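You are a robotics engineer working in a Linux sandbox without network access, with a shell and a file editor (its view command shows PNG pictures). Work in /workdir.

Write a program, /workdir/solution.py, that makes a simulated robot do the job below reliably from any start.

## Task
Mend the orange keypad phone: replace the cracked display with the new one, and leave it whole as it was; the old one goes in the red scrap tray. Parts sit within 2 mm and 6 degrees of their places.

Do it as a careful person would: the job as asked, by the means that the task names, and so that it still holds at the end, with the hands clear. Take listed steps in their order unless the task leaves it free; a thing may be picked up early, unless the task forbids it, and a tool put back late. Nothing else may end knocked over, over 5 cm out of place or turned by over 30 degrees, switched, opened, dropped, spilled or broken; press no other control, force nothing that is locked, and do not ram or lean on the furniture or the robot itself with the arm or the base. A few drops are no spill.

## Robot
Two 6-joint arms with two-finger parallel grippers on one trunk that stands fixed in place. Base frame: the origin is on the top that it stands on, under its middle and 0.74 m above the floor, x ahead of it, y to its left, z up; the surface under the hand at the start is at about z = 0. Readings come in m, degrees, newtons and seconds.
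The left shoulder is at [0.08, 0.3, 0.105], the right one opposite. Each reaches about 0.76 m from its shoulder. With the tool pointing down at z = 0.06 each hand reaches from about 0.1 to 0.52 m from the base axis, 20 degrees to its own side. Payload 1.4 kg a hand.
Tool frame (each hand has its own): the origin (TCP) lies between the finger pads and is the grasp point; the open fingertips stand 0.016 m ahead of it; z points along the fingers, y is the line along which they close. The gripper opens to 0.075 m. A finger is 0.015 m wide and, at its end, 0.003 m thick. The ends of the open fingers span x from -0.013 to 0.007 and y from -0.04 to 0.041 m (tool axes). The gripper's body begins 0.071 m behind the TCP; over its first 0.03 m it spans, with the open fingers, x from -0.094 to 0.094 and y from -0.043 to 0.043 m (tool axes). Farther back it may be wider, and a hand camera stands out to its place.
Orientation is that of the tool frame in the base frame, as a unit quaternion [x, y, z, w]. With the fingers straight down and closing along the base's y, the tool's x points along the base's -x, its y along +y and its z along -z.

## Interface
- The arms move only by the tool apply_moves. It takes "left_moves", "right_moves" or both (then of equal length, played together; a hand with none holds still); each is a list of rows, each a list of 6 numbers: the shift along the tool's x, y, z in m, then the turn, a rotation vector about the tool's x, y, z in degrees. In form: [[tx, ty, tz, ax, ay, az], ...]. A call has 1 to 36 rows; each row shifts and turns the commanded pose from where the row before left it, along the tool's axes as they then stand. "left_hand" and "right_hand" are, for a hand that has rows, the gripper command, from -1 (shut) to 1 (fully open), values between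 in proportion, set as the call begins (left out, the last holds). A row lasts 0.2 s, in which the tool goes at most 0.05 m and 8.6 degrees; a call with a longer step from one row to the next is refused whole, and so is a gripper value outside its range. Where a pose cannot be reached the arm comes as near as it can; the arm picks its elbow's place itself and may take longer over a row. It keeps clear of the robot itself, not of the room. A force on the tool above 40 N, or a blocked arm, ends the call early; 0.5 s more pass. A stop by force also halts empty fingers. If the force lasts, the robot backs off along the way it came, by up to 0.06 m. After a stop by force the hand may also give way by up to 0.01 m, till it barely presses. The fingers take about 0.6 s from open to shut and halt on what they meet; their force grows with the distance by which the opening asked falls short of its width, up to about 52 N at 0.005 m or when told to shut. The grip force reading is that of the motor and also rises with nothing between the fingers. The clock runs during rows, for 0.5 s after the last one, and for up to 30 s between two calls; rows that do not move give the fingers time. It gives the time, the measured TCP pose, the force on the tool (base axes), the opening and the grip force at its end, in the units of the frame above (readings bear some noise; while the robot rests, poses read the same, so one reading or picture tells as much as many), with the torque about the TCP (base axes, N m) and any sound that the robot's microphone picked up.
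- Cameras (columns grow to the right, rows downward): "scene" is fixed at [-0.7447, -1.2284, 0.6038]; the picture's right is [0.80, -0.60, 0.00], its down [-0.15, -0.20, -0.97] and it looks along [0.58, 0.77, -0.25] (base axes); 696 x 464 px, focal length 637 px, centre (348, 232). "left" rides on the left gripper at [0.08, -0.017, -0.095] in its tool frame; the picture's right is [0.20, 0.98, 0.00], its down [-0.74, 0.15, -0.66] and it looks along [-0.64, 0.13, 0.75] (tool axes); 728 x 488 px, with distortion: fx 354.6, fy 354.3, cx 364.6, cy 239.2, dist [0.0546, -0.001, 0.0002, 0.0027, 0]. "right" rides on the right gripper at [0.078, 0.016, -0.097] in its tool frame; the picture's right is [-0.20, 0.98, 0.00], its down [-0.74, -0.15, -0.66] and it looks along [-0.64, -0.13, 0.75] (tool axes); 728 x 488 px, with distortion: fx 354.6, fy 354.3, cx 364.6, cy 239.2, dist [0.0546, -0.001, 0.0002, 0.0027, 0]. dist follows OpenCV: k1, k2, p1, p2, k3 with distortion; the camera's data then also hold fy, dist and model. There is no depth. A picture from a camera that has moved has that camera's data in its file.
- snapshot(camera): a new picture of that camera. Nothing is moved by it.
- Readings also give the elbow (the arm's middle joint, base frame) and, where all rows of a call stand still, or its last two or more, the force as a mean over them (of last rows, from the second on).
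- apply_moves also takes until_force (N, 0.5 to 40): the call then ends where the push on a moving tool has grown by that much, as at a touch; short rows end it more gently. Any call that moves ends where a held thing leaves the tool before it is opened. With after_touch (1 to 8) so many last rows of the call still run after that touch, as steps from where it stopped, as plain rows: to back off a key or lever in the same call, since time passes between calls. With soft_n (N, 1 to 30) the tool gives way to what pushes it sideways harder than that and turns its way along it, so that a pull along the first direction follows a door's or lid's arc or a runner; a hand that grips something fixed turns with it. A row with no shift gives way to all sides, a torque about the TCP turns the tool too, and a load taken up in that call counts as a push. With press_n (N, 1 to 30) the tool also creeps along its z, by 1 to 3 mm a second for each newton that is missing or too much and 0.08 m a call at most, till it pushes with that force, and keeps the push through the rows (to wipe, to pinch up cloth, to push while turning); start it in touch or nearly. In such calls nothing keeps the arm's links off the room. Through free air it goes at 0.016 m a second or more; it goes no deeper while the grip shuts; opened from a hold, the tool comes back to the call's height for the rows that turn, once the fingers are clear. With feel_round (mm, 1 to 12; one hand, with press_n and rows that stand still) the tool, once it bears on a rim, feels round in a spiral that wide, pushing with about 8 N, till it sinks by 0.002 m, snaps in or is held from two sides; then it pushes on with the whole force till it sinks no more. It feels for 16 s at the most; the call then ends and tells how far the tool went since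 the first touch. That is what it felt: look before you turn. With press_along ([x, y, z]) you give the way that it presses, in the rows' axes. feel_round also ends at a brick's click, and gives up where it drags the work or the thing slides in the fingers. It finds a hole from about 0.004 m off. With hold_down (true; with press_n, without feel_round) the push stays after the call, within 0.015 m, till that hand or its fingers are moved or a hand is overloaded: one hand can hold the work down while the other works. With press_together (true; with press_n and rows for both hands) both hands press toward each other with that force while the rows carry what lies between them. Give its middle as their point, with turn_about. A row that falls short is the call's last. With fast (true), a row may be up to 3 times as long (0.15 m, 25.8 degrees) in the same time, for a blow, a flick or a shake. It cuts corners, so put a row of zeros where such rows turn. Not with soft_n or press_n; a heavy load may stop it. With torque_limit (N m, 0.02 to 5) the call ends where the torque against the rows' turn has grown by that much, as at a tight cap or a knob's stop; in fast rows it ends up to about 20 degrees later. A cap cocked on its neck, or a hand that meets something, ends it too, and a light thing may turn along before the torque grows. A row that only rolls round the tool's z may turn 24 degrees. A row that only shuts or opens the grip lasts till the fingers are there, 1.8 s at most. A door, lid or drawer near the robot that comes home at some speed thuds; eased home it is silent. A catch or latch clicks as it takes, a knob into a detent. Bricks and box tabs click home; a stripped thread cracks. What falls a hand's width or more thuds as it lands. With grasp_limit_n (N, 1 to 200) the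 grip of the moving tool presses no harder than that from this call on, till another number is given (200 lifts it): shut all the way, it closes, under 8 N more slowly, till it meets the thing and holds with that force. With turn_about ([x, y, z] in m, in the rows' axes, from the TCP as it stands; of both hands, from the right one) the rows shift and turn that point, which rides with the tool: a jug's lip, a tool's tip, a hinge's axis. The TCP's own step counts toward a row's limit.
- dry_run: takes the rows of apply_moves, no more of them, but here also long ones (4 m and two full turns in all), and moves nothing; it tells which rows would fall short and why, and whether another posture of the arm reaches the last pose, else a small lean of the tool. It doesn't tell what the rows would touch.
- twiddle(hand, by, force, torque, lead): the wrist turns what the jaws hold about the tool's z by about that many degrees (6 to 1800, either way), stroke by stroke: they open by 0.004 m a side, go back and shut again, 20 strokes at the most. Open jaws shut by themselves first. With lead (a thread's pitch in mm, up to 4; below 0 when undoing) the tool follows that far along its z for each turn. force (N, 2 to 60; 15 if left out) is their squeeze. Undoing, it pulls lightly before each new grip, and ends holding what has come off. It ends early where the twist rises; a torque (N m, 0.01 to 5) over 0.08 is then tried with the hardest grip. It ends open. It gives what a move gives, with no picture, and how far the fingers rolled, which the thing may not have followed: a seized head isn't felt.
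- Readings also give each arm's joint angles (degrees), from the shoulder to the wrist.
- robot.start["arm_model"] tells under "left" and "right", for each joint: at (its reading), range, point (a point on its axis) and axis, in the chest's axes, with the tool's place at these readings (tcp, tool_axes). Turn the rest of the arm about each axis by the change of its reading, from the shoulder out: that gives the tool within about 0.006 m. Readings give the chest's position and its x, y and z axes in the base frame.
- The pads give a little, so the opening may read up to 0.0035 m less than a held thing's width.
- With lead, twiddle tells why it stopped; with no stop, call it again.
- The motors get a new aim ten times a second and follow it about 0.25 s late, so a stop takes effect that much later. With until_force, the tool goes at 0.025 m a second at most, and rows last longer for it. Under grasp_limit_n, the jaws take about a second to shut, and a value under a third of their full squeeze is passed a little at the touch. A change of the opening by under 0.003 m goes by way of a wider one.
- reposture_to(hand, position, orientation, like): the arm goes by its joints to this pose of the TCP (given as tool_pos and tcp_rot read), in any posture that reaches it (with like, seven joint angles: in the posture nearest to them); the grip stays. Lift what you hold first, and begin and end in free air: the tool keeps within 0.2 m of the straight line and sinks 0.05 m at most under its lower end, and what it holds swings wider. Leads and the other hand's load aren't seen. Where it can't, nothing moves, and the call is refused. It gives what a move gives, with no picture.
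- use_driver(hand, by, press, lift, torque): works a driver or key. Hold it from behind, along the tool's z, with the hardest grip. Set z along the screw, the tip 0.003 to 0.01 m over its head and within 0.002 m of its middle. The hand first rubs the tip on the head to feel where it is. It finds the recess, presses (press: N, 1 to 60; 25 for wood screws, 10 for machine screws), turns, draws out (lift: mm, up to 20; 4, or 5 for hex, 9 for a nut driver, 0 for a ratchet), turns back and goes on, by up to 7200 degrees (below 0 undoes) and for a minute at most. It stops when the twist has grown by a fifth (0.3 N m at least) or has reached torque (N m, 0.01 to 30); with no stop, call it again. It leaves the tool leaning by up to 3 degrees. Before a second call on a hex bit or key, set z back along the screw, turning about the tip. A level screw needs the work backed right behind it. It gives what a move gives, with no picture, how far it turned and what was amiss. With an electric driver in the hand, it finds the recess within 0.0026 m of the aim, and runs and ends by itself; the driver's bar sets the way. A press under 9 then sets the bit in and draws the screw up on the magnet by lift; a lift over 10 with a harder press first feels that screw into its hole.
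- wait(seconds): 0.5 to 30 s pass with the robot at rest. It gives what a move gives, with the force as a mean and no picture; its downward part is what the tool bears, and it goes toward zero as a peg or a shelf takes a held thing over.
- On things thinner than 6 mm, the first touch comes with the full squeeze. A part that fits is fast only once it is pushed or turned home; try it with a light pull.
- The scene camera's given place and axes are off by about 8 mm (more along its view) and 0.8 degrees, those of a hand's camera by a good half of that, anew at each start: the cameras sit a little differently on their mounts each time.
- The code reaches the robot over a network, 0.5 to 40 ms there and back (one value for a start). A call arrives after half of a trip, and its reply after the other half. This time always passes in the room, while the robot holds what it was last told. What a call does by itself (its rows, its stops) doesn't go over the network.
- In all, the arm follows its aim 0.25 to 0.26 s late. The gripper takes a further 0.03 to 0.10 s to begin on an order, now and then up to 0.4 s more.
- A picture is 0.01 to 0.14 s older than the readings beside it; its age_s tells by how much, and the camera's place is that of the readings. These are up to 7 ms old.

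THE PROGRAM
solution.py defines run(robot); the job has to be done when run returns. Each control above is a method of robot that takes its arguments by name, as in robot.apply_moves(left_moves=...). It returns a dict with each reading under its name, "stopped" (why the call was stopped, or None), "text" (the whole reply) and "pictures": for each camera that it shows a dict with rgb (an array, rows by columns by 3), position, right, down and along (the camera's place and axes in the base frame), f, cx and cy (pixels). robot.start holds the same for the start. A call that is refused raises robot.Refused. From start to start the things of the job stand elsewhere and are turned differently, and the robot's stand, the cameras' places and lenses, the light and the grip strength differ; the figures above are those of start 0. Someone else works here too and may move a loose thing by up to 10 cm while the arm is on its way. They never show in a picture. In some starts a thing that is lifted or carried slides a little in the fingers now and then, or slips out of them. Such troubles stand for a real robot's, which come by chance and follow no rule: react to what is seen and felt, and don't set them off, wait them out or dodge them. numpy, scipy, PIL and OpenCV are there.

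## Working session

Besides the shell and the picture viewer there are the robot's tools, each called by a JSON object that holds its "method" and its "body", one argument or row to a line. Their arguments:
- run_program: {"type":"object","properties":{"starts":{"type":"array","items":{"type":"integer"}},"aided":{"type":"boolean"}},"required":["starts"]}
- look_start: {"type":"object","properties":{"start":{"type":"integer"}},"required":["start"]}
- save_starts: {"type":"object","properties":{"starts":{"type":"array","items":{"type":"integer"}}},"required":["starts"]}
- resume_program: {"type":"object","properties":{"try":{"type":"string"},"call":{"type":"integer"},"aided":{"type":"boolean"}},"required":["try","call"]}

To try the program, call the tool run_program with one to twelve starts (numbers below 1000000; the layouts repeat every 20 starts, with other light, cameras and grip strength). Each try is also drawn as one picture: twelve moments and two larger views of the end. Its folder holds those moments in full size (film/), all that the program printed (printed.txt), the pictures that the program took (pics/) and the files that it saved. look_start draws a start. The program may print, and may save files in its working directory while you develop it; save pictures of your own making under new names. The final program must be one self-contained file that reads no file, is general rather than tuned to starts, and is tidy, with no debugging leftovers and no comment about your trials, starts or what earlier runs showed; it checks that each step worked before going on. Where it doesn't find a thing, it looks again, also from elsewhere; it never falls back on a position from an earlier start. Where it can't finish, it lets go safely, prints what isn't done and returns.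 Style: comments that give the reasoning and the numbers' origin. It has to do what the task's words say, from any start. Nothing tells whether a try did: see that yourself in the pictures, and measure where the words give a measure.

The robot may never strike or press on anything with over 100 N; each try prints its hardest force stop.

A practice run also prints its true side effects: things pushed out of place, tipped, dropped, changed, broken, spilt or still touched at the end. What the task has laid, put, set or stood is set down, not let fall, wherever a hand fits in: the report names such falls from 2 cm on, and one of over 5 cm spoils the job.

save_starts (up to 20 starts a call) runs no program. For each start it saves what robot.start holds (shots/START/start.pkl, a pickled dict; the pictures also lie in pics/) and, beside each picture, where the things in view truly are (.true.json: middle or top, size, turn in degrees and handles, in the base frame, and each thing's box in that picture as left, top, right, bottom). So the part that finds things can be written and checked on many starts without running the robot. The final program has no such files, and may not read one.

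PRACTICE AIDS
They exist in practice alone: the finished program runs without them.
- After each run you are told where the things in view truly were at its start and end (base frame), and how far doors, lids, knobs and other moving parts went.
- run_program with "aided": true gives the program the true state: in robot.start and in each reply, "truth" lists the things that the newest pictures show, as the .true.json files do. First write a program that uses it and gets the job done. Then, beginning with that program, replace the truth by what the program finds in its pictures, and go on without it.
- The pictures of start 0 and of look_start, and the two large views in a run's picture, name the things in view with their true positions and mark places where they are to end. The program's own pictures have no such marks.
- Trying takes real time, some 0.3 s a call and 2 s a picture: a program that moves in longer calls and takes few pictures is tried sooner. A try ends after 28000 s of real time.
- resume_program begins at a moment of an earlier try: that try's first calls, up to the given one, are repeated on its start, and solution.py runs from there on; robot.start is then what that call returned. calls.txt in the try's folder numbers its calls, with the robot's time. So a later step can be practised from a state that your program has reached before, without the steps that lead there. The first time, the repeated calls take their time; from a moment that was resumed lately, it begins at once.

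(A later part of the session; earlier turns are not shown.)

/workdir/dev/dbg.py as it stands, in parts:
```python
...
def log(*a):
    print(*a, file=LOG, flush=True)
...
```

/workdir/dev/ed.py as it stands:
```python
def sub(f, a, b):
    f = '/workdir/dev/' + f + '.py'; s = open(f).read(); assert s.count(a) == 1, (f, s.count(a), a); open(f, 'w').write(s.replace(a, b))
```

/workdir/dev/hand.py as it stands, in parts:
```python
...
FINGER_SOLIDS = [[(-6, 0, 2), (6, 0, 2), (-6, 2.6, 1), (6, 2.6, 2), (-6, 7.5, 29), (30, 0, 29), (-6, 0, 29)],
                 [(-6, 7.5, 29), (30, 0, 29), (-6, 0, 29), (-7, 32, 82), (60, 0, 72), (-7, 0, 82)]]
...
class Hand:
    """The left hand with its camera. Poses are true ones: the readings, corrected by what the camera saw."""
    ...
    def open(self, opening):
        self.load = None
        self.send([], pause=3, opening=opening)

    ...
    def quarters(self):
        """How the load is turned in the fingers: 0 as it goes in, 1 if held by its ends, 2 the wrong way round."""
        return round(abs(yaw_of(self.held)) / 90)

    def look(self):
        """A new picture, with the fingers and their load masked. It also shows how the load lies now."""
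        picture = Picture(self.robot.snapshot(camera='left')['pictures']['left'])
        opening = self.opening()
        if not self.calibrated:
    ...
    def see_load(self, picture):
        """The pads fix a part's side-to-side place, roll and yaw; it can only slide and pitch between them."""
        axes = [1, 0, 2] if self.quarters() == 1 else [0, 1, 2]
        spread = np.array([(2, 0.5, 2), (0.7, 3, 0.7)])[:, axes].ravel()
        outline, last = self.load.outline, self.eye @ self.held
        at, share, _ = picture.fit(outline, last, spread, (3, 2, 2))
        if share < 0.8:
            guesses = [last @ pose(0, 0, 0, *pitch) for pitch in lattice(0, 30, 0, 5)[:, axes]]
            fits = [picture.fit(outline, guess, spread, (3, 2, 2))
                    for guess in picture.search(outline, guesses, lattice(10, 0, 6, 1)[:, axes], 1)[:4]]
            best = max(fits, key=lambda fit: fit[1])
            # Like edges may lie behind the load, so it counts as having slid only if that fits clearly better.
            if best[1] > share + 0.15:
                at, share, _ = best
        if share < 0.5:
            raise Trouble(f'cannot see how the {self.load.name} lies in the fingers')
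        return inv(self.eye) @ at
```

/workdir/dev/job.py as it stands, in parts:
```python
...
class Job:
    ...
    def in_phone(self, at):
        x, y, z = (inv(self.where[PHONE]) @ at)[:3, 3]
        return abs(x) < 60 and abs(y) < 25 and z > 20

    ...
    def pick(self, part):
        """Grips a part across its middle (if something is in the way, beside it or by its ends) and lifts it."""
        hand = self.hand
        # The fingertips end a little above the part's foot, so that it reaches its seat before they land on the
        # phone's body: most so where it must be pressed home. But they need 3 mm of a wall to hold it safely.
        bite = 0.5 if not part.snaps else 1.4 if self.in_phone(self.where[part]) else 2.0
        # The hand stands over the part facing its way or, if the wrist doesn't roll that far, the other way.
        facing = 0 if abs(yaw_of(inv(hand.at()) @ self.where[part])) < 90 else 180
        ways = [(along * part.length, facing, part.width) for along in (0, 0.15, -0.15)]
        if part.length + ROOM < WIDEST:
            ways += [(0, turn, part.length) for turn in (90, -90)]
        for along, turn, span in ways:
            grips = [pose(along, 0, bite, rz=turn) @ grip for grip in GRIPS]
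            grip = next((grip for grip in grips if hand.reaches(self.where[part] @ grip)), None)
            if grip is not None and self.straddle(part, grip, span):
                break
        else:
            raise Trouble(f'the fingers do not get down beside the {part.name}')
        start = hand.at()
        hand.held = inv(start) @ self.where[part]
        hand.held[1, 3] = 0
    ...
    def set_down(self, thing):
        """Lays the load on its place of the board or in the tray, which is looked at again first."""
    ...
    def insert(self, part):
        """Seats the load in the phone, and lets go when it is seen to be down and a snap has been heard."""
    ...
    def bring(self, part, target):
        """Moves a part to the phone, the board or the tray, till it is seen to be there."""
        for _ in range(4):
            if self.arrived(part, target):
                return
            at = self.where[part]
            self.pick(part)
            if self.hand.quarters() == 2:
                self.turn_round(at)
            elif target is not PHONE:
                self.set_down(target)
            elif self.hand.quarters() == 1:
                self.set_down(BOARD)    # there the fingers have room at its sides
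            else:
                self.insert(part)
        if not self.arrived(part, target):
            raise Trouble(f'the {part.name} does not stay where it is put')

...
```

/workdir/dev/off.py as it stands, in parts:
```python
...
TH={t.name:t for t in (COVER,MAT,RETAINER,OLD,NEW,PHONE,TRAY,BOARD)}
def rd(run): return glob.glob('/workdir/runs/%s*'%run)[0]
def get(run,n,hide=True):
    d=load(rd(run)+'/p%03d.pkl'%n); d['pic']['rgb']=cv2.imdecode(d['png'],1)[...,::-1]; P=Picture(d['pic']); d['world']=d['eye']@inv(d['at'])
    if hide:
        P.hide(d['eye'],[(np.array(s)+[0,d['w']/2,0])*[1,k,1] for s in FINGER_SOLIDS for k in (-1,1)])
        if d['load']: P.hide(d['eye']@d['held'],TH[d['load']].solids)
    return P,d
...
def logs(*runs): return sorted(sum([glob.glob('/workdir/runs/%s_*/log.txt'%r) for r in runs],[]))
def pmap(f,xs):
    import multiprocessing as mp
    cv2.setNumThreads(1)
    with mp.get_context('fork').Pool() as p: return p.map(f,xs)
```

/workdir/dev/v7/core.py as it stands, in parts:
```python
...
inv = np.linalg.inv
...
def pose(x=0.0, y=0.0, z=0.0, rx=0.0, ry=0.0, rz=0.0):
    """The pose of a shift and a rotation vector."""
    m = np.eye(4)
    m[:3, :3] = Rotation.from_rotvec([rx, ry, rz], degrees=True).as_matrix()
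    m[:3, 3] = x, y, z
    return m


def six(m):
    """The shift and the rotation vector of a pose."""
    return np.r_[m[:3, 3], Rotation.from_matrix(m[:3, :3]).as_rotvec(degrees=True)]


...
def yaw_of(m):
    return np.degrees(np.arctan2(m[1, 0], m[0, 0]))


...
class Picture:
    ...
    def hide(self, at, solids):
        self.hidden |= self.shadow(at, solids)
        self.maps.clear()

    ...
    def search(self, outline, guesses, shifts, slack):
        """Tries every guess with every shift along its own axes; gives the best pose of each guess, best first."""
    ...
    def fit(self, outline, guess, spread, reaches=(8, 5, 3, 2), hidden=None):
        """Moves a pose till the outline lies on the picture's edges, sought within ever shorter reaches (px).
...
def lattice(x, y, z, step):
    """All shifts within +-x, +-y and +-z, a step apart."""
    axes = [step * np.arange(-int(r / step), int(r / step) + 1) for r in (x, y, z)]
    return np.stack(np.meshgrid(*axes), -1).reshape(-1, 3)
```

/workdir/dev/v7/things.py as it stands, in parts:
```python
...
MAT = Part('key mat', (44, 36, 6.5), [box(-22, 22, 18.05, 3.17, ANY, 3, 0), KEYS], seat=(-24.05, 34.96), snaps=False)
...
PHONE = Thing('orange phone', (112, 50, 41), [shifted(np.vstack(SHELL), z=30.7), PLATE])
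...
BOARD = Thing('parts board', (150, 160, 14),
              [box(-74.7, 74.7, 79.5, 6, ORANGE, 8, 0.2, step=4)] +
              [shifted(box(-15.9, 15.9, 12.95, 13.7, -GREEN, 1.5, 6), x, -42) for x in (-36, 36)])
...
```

```bash
cd /workdir && python3 - <<'EOF'
exec(open('dev/off.py').read())
np.set_printoptions(precision=1,suppress=True)
import re
def trial(run,n):
    P,d=get(run,n,hide=False)
    P.hide(d['eye'],[(np.array(s)+[0,d['w']/2,0])*[1,k,1] for s in FINGER_SOLIDS for k in (-1,1)])
    part=TH[d['load']]; last=d['eye']@d['held']; sp=(2,.5,2,.7,3,.7)
    at,share,_=P.fit(part.outline,last,sp,(3,2,2)); print(run,n,part.name,'plain %.2f'%share,six(inv(d['eye'])@at))
    guesses=[last@pose(0,0,0,*t) for t in lattice(8,30,0,4)]
    fits=[P.fit(part.outline,g,sp,(3,2,2)) for g in P.search(part.outline,guesses,lattice(10,0,6,1),1)[:4]]
    b=max(fits,key=lambda f:f[1]); print('    rolled %.2f'%b[1],six(inv(d['eye'])@b[0]))
trial('045_start6',56); trial('045_start6',57); trial('045_start6',69)
for run in ('045_start15','034_start1','036_start5','037_start3','043_start7710','038_start1'):
    L=open(rd(run)+'/log.txt').read()
    for m in list(re.finditer(r'p(\d+) held (0\.[0-7]\d)/',L))[:3]: trial(run,int(m[1]))
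EOF
```

```text
045_start6 56 key mat plain 0.52 [-1.3 -0.1  0.2  0.4  1.1 -0.3]
    rolled 0.96 [-1.2  0.3  1.9  7.8 -1.2  0.1]
045_start6 57 key mat plain 0.49 [-1.7 -0.2  0.9  0.7  1.5 -0.4]
    rolled 1.00 [-1.8 -0.1  2.7  5.6 -0.8 -0.7]
045_start6 69 key mat plain 0.94 [-1.8  0.2  2.5  7.3 -0.7 -0.3]
    rolled 0.94 [-1.4  0.   2.1  4.8 -1.3 -1.1]
045_start15 46 key mat plain 0.39 [-0.8 -0.2  0.2  0.2  0.5 -0.2]
    rolled 0.97 [-0.2  0.2  2.4  7.2 -0.7  0.4]
034_start1 46 key mat plain 0.60 [ 0.9 -0.3 -0.2  0.4 -0.8 -0.4]
    rolled 0.99 [ 0.4 -0.1  1.2  4.8 -0.7 -0.4]
034_start1 57 front cover plain 0.71 [ -1.3  -0.1  -2.2  -0.5  -0.9 179.6]
    rolled 0.71 [ -1.3  -0.1  -2.2  -0.5  -0.9 179.6]
034_start1 60 front cover plain 0.77 [ -0.1  -0.1  -1.    1.1  -1.1 179.7]
    rolled 0.77 [ -0.1  -0.1  -1.    1.1  -1.1 179.7]
036_start5 110 retainer plain 0.58 [-0.3 -0.4  0.   0.9  0.7 -0.1]
    rolled 0.66 [-6.4  0.6  5.4 -6.6  8.8 -0.6]
036_start5 111 retainer plain 0.56 [ 0.1 -0.5 -0.6  0.8  0.4  0. ]
    rolled 0.63 [-7.6  0.6  6.  -7.1 11.5 -0.5]
036_start5 146 retainer plain 0.61 [  0.3  -0.   -1.3   0.9   0.5 179.8]
    rolled 0.72 [ -7.9   0.2  -2.   -1.1  -6.3 179.7]
037_start3 47 retainer plain 0.54 [   1.     0.3   -1.4   -2.9   -0.1 -179. ]
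    rolled 0.88 [   0.8   -0.     0.2    1.3   -5.7 -179.4]
037_start3 51 retainer plain 0.75 [  0.1   0.1   0.6   2.    0.1 179.7]
    rolled 0.76 [  0.4   0.1   0.1   1.5  -0.1 179.7]
043_start7710 47 front cover plain 0.79 [-0.1  0.1 -1.4  0.3 -0.1  0. ]
    rolled 0.80 [ 0.1  0.3 -1.7  2.1 -0.4  0.1]
038_start1 57 front cover plain 0.70 [ -0.5  -0.1  -1.7  -0.1  -1.4 179.9]
    rolled 0.70 [ -0.5  -0.1  -1.7  -0.1  -1.4 179.9]
038_start1 60 front cover plain 0.77 [  0.3  -0.1  -0.6   0.9  -1.1 179.9]
    rolled 0.77 [  0.3  -0.1  -0.6   0.9  -1.1 179.9]
```

```bash
cd /workdir && python3 - <<'EOF'
exec(open('/workdir/dev/ed.py').read())
sub('hand', "for pitch in lattice(0, 30, 0, 5)[:, axes]]", "for tilt in lattice(5, 30, 0, 5)[:, axes]]")
sub('hand', "last @ pose(0, 0, 0, *pitch)", "last @ pose(0, 0, 0, *tilt)")
sub('hand', '''"""The pads fix a part's side-to-side place, roll and yaw; it can only slide and pitch between them."""''',
 '''"""The pads fix a part's side-to-side place and yaw; it can slide and pitch, and a thin one roll a little."""''')
sub('hand', '''        return round(abs(yaw_of(self.held)) / 90)
''', '''        return round(abs(yaw_of(self.held)) / 90)

    def holds_squarely(self):
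        """Rolled by over 3.5 degrees, a part's side stands 1 mm up, and that fingertip would land before it."""
        return self.quarters() == 0 and abs(six(self.held)[3]) < 3.5
''')
sub('job', """            elif target is not PHONE:
                self.set_down(target)
            elif self.hand.quarters() == 1:
                self.set_down(BOARD)    # there the fingers have room at its sides
            else:
                self.insert(part)
""", """            elif target is not PHONE:
                self.set_down(target)
            elif self.hand.holds_squarely():
                self.insert(part)
            else:
                self.set_down(BOARD)    # there the fingers have room to grip it anew
""")
EOF
dev/mk.sh; awk 'length>120' dev/job.py dev/hand.py; python3 - <<'EOF'
exec(open('/workdir/dev/off.py').read())
np.set_printoptions(precision=1,suppress=True)
import re,time,collections
def trial(a):
    run,n=a
    P,d=get(run,n,hide=False)
    P.hide(d['eye'],[(np.array(s)+[0,d['w']/2,0])*[1,k,1] for s in FINGER_SOLIDS for k in (-1,1)])
    h=Hand.__new__(Hand); h.load=TH[d['load']]; h.eye=d['eye']; h.held=d['held']
    t=time.time()
    try: h.held=h.see_load(P)
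    except Trouble as e: return (run,n,d['load'],None,False,0)
    return (run,n,d['load'],six(h.held),h.holds_squarely() or h.quarters()>0,time.time()-t)
xs=[]
for f in logs('033','034','035','037','038','040','041','043','045'):
    run=f.split('/')[-2]
    if len(glob.glob('/workdir/runs/%s*'%run))>1 and rd(run)!=f[:-8]: continue
    xs+=[(run,int(m[1])) for m in re.finditer(r'p(\d+) held',open(f).read())]
R=pmap(trial,xs); print(len(R),'max time %.2f'%max(r[5] for r in R))
for r in R:
    if not r[4]: print(r[:4])
EOF
```

```text
851 max time 0.71
('034_start1', 46, 'key mat', array([ 0.4, -0. ,  1.2,  5.2, -0.8, -0.2]))
('034_start1', 48, 'key mat', array([ 0.1, -0.4,  1.6,  3.6, -0.4, -1.6]))
('035_start3404', 44, 'key mat', array([ 0.6,  0.1,  0.5,  5. , -0.9,  0. ]))
('035_start3808', 43, 'key mat', array([ 0.6,  0.1,  1. ,  3.6, -0.4, -0.7]))
('035_start3909', 39, 'key mat', array([ 1.8,  0.3,  0.6,  4.8, -1.6, -0.1]))
('035_start3909', 42, 'key mat', array([ 1.1,  0. ,  1.5,  3.5, -0.9, -0.7]))
('035_start3909', 43, 'key mat', array([ 1.4,  0.1,  1.2,  3.9, -1.2, -0.6]))
('038_start2', 51, 'key mat', array([ 0.8,  0.2,  1.2,  4.5, -1.2,  0.1]))
('038_start3', 51, 'key mat', array([ 0.8,  0.1,  1.2,  5.2, -0.9, -0.1]))
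('043_start7508', 44, 'key mat', array([ 0.3, -0.1,  1.7,  3.9, -0.7, -0.9]))
('043_start7710', 41, 'key mat', array([ 1.4,  0.1,  1.1,  5.2, -1.1, -0.3]))
('045_start15', 46, 'key mat', array([-0.3,  0. ,  2.6,  5.7, -0.5, -0.2]))
('045_start6', 56, 'key mat', array([-1.3,  0.1,  1.9,  6.2, -1.2, -0.5]))
('045_start6', 57, 'key mat', array([-1.9, -0. ,  2.8,  6.1, -0.7, -0.6]))
('045_start6', 59, 'key mat', array([-1.9, -0.1,  2.7,  4.3, -0.6, -1.7]))
('045_start6', 60, 'key mat', array([-1.7,  0. ,  2.4,  5.3, -0.4, -1.3]))
('045_start6', 61, 'key mat', array([-1.8,  0. ,  2.6,  5.8, -0.8, -0.9]))
('045_start6', 62, 'key mat', array([-1.7,  0.1,  2.4,  6.4, -0.5, -0.7]))
('045_start6', 63, 'key mat', array([-1.8,  0.1,  2.6,  6.7, -0.7, -0.5]))
('045_start6', 64, 'key mat', array([-1.6,  0.2,  2.3,  6.9, -0.8, -0.4]))
('045_start6', 65, 'key mat', array([-1.7,  0.2,  2.5,  7.1, -0.7, -0.4]))
('045_start6', 66, 'key mat', array([-1.6,  0.2,  2.3,  7.2, -0.8, -0.3]))
('045_start6', 67, 'key mat', array([-1.8,  0.2,  2.5,  7.2, -0.8, -0.3]))
('045_start6', 68, 'key mat', array([-1.5,  0.2,  2.2,  7.3, -0.8, -0.3]))
('045_start6', 69, 'key mat', array([-1.8,  0.2,  2.5,  7.3, -0.7, -0.3]))
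('045_start6', 70, 'key mat', array([-1.6,  0.2,  2.3,  7.3, -0.8, -0.2]))
```

```bash
cd /workdir && python3 - <<'EOF'
exec(open('/workdir/dev/off.py').read())
np.set_printoptions(precision=1,suppress=True,linewidth=150)
import re
def trial(a):
    run,n,h,inph=a
    P,d=get(run,n,hide=False)
    P.hide(d['eye'],[(np.array(s)+[0,d['w']/2,0])*[1,k,1] for s in FINGER_SOLIDS for k in (-1,1)])
    last=d['eye']@d['held']; sp=(2,.3,2,4,3,.7)
    G=P.search(MAT.outline,[last@pose(0,0,0,*t) for t in lattice(8,4,0,2)],lattice(3,0,4,1),1)[:4]
    b=max((P.fit(MAT.outline,g,sp,(3,2,2)) for g in G),key=lambda f:f[1])
    return run,n,h,inph,six(inv(d['eye'])@b[0]),b[1],d['w']
xs=[]
for f in logs('033','034','035','036','037','038','040','041','043','045'):
    run=f.split('/')[-2]
    if rd(run)!=f[:-8]: continue
    L=open(f).read().split('\n')
    for i,l in enumerate(L):
        if l.startswith('  shut') and 'key mat' in L[i-1]:
            try:
                h=np.array(re.search(r'hand \[(.*)\]',L[i-1])[1].split(),float); at=np.array(re.findall(r'\[(.*?)\]',L[i-1])[1].split(),float)
                k=next(x for x in L[i+1:i+3] if 'held' in x)
                if abs(h[5])<20: xs.append((run,int(re.search(r'p(\d+)',k)[1]),h,at[2]>25))
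            except Exception as e: pass
R=pmap(trial,xs)
for inph in (True,False):
    S=[r for r in R if r[3]==inph]; A=np.array([np.r_[r[2],r[4]] for r in S])
    print('in phone' if inph else 'parked',len(S),'hand mean',A[:,:6].mean(0),'sd',A[:,:6].std(0),'held mean',A[:,6:].mean(0),'sd',A[:,6:].std(0))
    print(' corr roll with hand',[round(np.corrcoef(A[:,9],A[:,k])[0,1],2) for k in range(6)],' corr z',[round(np.corrcoef(A[:,8],A[:,k])[0,1],2) for k in range(6)])
    if not inph:
        for r in sorted(S,key=lambda r:r[4][3]): print('  ',r[0][:14].ljust(14),r[2][:4],r[4][2:4],'%.2f'%r[5])
EOF
```

```text
in phone 49 hand mean [-0.2 -0.1  0.6 -0.   0.5  0. ] sd [0.5 0.5 0.3 0.1 0.2 0.2] held mean [ 0.4 -0.  -0.3 -0.2 -1.5 -0.1] sd [0.5 0.1 0.4 0.3 1.3 0.2]
 corr roll with hand [np.float64(0.07), np.float64(-0.03), np.float64(-0.14), np.float64(-0.0), np.float64(0.09), np.float64(0.05)]  corr z [np.float64(-0.13), np.float64(-0.26), np.float64(-0.49), np.float64(-0.11), np.float64(-0.11), np.float64(-0.19)]
parked 49 hand mean [-0.4  0.3  0.6 -0.   0.6  0.2] sd [0.7 0.6 0.3 0.2 0.3 0.2] held mean [ 0.4  0.1  0.3  2.4 -0.7 -0.2] sd [0.8 0.1 0.8 2.1 0.5 0.2]
 corr roll with hand [np.float64(0.06), np.float64(0.82), np.float64(-0.07), np.float64(0.08), np.float64(-0.03), np.float64(0.1)]  corr z [np.float64(0.2), np.float64(0.67), np.float64(-0.5), np.float64(-0.01), np.float64(-0.14), np.float64(0.05)]
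   036_start11    [-0.5 -0.2  0.4  0. ] [ 0.5 -1.4] 0.97
   043_start5618  [-0.3 -0.5  0.8 -0. ] [-1.1 -0.7] 0.96
   043_start7407  [ 0.1 -0.3  0.7  0.1] [-0.4 -0.4] 0.96
   045_start3     [-0.7 -0.9  0.4 -0.1] [ 0.2 -0.4] 0.87
   037_start3     [ 0.1 -0.6  0.7 -0.1] [-0.7 -0.3] 0.94
   035_start4111  [-0.9 -0.4  0.3  0.2] [-0.  -0.2] 0.97
   035_start3000  [-1.5 -0.6  1.1 -0.2] [-1.2 -0. ] 0.98
   043_start7000  [ 0.3 -0.4  0.5 -0.1] [-0.5 -0. ] 0.98
   035_start3303  [ 0.4 -0.7  0.4 -0. ] [0.3 0. ] 0.96
   040_start5800  [-1.  -0.6  0.8 -0.4] [-0.7  0.1] 0.98
   034_start4     [1.  0.5 1.1 0.4] [-0.3  0.1] 0.96
   038_start1     [-1.4  0.3  0.1  0.1] [-0.1  0.1] 0.99
   035_start4010  [-0.6  0.1  0.8 -0.2] [-0.7  0.4] 0.95
   036_start18    [-1.8  0.6  0.4  0. ] [0.  0.9] 0.99
   034_start2     [-0.6  0.2  0.9  0.1] [-0.8  0.9] 0.96
   037_start4     [ 0.1  0.5  0.5 -0.2] [0.8 1. ] 0.97
   035_start3606  [ 0.9 -0.2  0.4 -0.2] [-0.2  1.1] 0.97
   034_start3     [-0.4  0.3  1.   0.2] [-0.2  1.4] 0.90
   045_start6     [0.9 0.1 0.5 0.1] [0.3 1.5] 0.96
   043_start7205  [-0.9  0.4  0.7 -0.4] [-0.1  1.8] 0.85
   045_start3     [-0.1  0.3  0.1 -0.7] [0.7 1.9] 0.98
   045_start15    [ 0.5  0.9  0.1 -0.3] [0.7 2. ] 1.00
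   035_start3707  [-0.5  0.5  0.3 -0.1] [0.9 2. ] 0.96
   045_start9     [-1.1  0.1  0.6  0.1] [0.2 2.1] 0.98
   035_start3101  [-0.3  0.4  0.9  0.1] [-0.4  2.4] 0.98
   043_start7104  [-0.8  0.6  0.3 -0.1] [0.6 2.6] 0.96
   035_start3202  [0.1 0.1 0.6 0.1] [0.  2.8] 0.95
   036_start7     [ 0.9  0.2  0.8 -0.2] [0.5 3. ] 0.98
   036_start9     [-0.2  0.4  0.6  0. ] [0.6 3. ] 0.97
   033_start1502  [-0.6  0.1  1.1 -0.1] [-0.6  3.1] 1.00
   043_start7609  [-1.   0.5  1.  -0.1] [0.2 3.2] 0.97
   033_start2112  [-1.3  0.7  0.8 -0. ] [0.1 3.4] 0.98
   037_start4     [-1.2  0.4  0.9  0. ] [0.5 3.6] 0.97
   034_start4     [-0.9  0.5  0.3 -0.3] [0.7 3.7] 0.97
   043_start7811  [-0.2  0.7  0.9  0.4] [0.3 3.7] 0.98
   038_start2     [-0.4  0.5  0.4 -0.3] [1.3 3.8] 0.98
   045_start12    [-0.1  0.7  0.7  0.1] [0.8 4. ] 0.96
   036_start14    [-0.7  1.5  0.9 -0.3] [0.1 4.1] 0.91
   035_start3505  [-0.6  0.7  0.3  0.1] [1.  4.1] 0.88
   043_start7306  [0.9 0.8 0.6 0.3] [0.5 4.3] 0.98
   035_start3909  [-1.1  1.4  0.4 -0. ] [1.1 4.3] 0.96
   035_start3808  [-0.7  0.6  0.1  0. ] [1.2 4.6] 0.96
   043_start7508  [-0.9  0.7  0.7 -0.3] [0.7 4.7] 0.92
   035_start3404  [ 0.1  0.5  0.3 -0. ] [0.9 4.8] 0.97
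   038_start3     [-0.4  1.2  0.6  0.2] [1.2 5.5] 0.93
   034_start1     [-1.1  0.8  0.9  0.2] [1.4 5.5] 1.00
   043_start7710  [-1.1  0.9  0.9  0.2] [0.9 5.5] 0.95
   045_start15    [ 0.3  1.   0.5 -0. ] [2.6 6.2] 0.97
   045_start6     [ 1.7  1.6  0.  -0.2] [2.2 6.9] 0.96
```

```bash
cd /workdir && python3 - <<'EOF'
exec(open('/workdir/dev/ed.py').read())
sub('hand', '''"""Rolled by over 3.5 degrees, a part's side stands 1 mm up, and that fingertip would land before it."""
        return self.quarters() == 0 and abs(six(self.held)[3]) < 3.5''',
 '''"""Rolled by 5 degrees, a part's side stands 1.5 mm up, so the fingertip there would land before it."""
        return self.quarters() == 0 and abs(six(self.held)[3]) < 5''')
sub('job', """        bite = 0.5 if not part.snaps else 1.4 if self.in_phone(self.where[part]) else 2.0
""", """        in_phone = self.in_phone(self.where[part])
        bite = 0.5 if not part.snaps else 1.4 if in_phone else 2.0
        # The mat juts out over its pad's right edge, and would tip if the right finger met it first.
        aside = -1.0 if part is MAT and not in_phone else 0.0
""")
sub('job', "pose(along, 0, bite, rz=turn)", "pose(along, aside, bite, rz=turn)")
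EOF
dev/mk.sh; awk 'length>120' dev/job.py dev/hand.py; sed -n '/def straddle/,/def let_go/p' dev/job.py
```

```text
    def straddle(self, part, grip, span):
        """Lowers the open fingers to a grip on a part; tells whether they got there, and else rises again."""
        hand = self.hand
        hand.open(span + ROOM)
        self.travel(self.where[part] @ pose(z=part.height + 7) @ grip)
        for _ in range(4):
            hand.settle(self.where[part] @ grip, (1.2, 1.2, 0.45))
            at, _ = self.measure(part, hand.look(), self.where[part], reach=3)
            if at is None:
                raise Trouble(f'the {part.name} is no longer between the fingers')
            self.where[part] = at
            miss = (inv(at) @ hand.at() - grip)[:3, 3]
            if (np.abs(miss[:2]) < 2).all() and -0.8 < miss[2] < 0.6:
                return True
            if miss[2] > 3:
                break
        self.rise(OVER_ALL + 4)
        return False

    def pick(self, part):
        """Grips a part across its middle (if something is in the way, beside it or by its ends) and lifts it."""
        hand = self.hand
        # The fingertips end a little above the part's foot, so that it reaches its seat before they land on the
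        # phone's body: most so where it must be pressed home. But they need 3 mm of a wall to hold it safely.
        in_phone = self.in_phone(self.where[part])
        bite = 0.5 if not part.snaps else 1.4 if in_phone else 2.0
        # The mat juts out over its pad's right edge, and would tip if the right finger met it first.
        aside = -1.0 if part is MAT and not in_phone else 0.0
        # The hand stands over the part facing its way or, if the wrist doesn't roll that far, the other way.
        facing = 0 if abs(yaw_of(inv(hand.at()) @ self.where[part])) < 90 else 180
        ways = [(along * part.length, facing, part.width) for along in (0, 0.15, -0.15)]
        if part.length + ROOM < WIDEST:
            ways += [(0, turn, part.length) for turn in (90, -90)]
        for along, turn, span in ways:
            grips = [pose(along, aside, bite, rz=turn) @ grip for grip in GRIPS]
            grip = next((grip for grip in grips if hand.reaches(self.where[part] @ grip)), None)
            if grip is not None and self.straddle(part, grip, span):
                break
        else:
            raise Trouble(f'the fingers do not get down beside the {part.name}')
        start = hand.at()
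        hand.held = inv(start) @ self.where[part]
        hand.held[1, 3] = 0
        hand.shut(part, span)
        # The snaps let go at about 5 N, which the soft arm builds up over 7 mm.
        hand.go(moved(start, [0, 0, 16, 0, 0, 0]), step=3)
        if part is RETAINER:
            hand.snaps = 0      # it is the lowest part that snaps on, so now none is fast
        hand.look()
        self.where[part] = self.load_at()
        if self.where[part][2, 3] - (start @ hand.held)[2, 3] < 5:
            raise Trouble(f'the {part.name} does not come up')

    def let_go(self):
```

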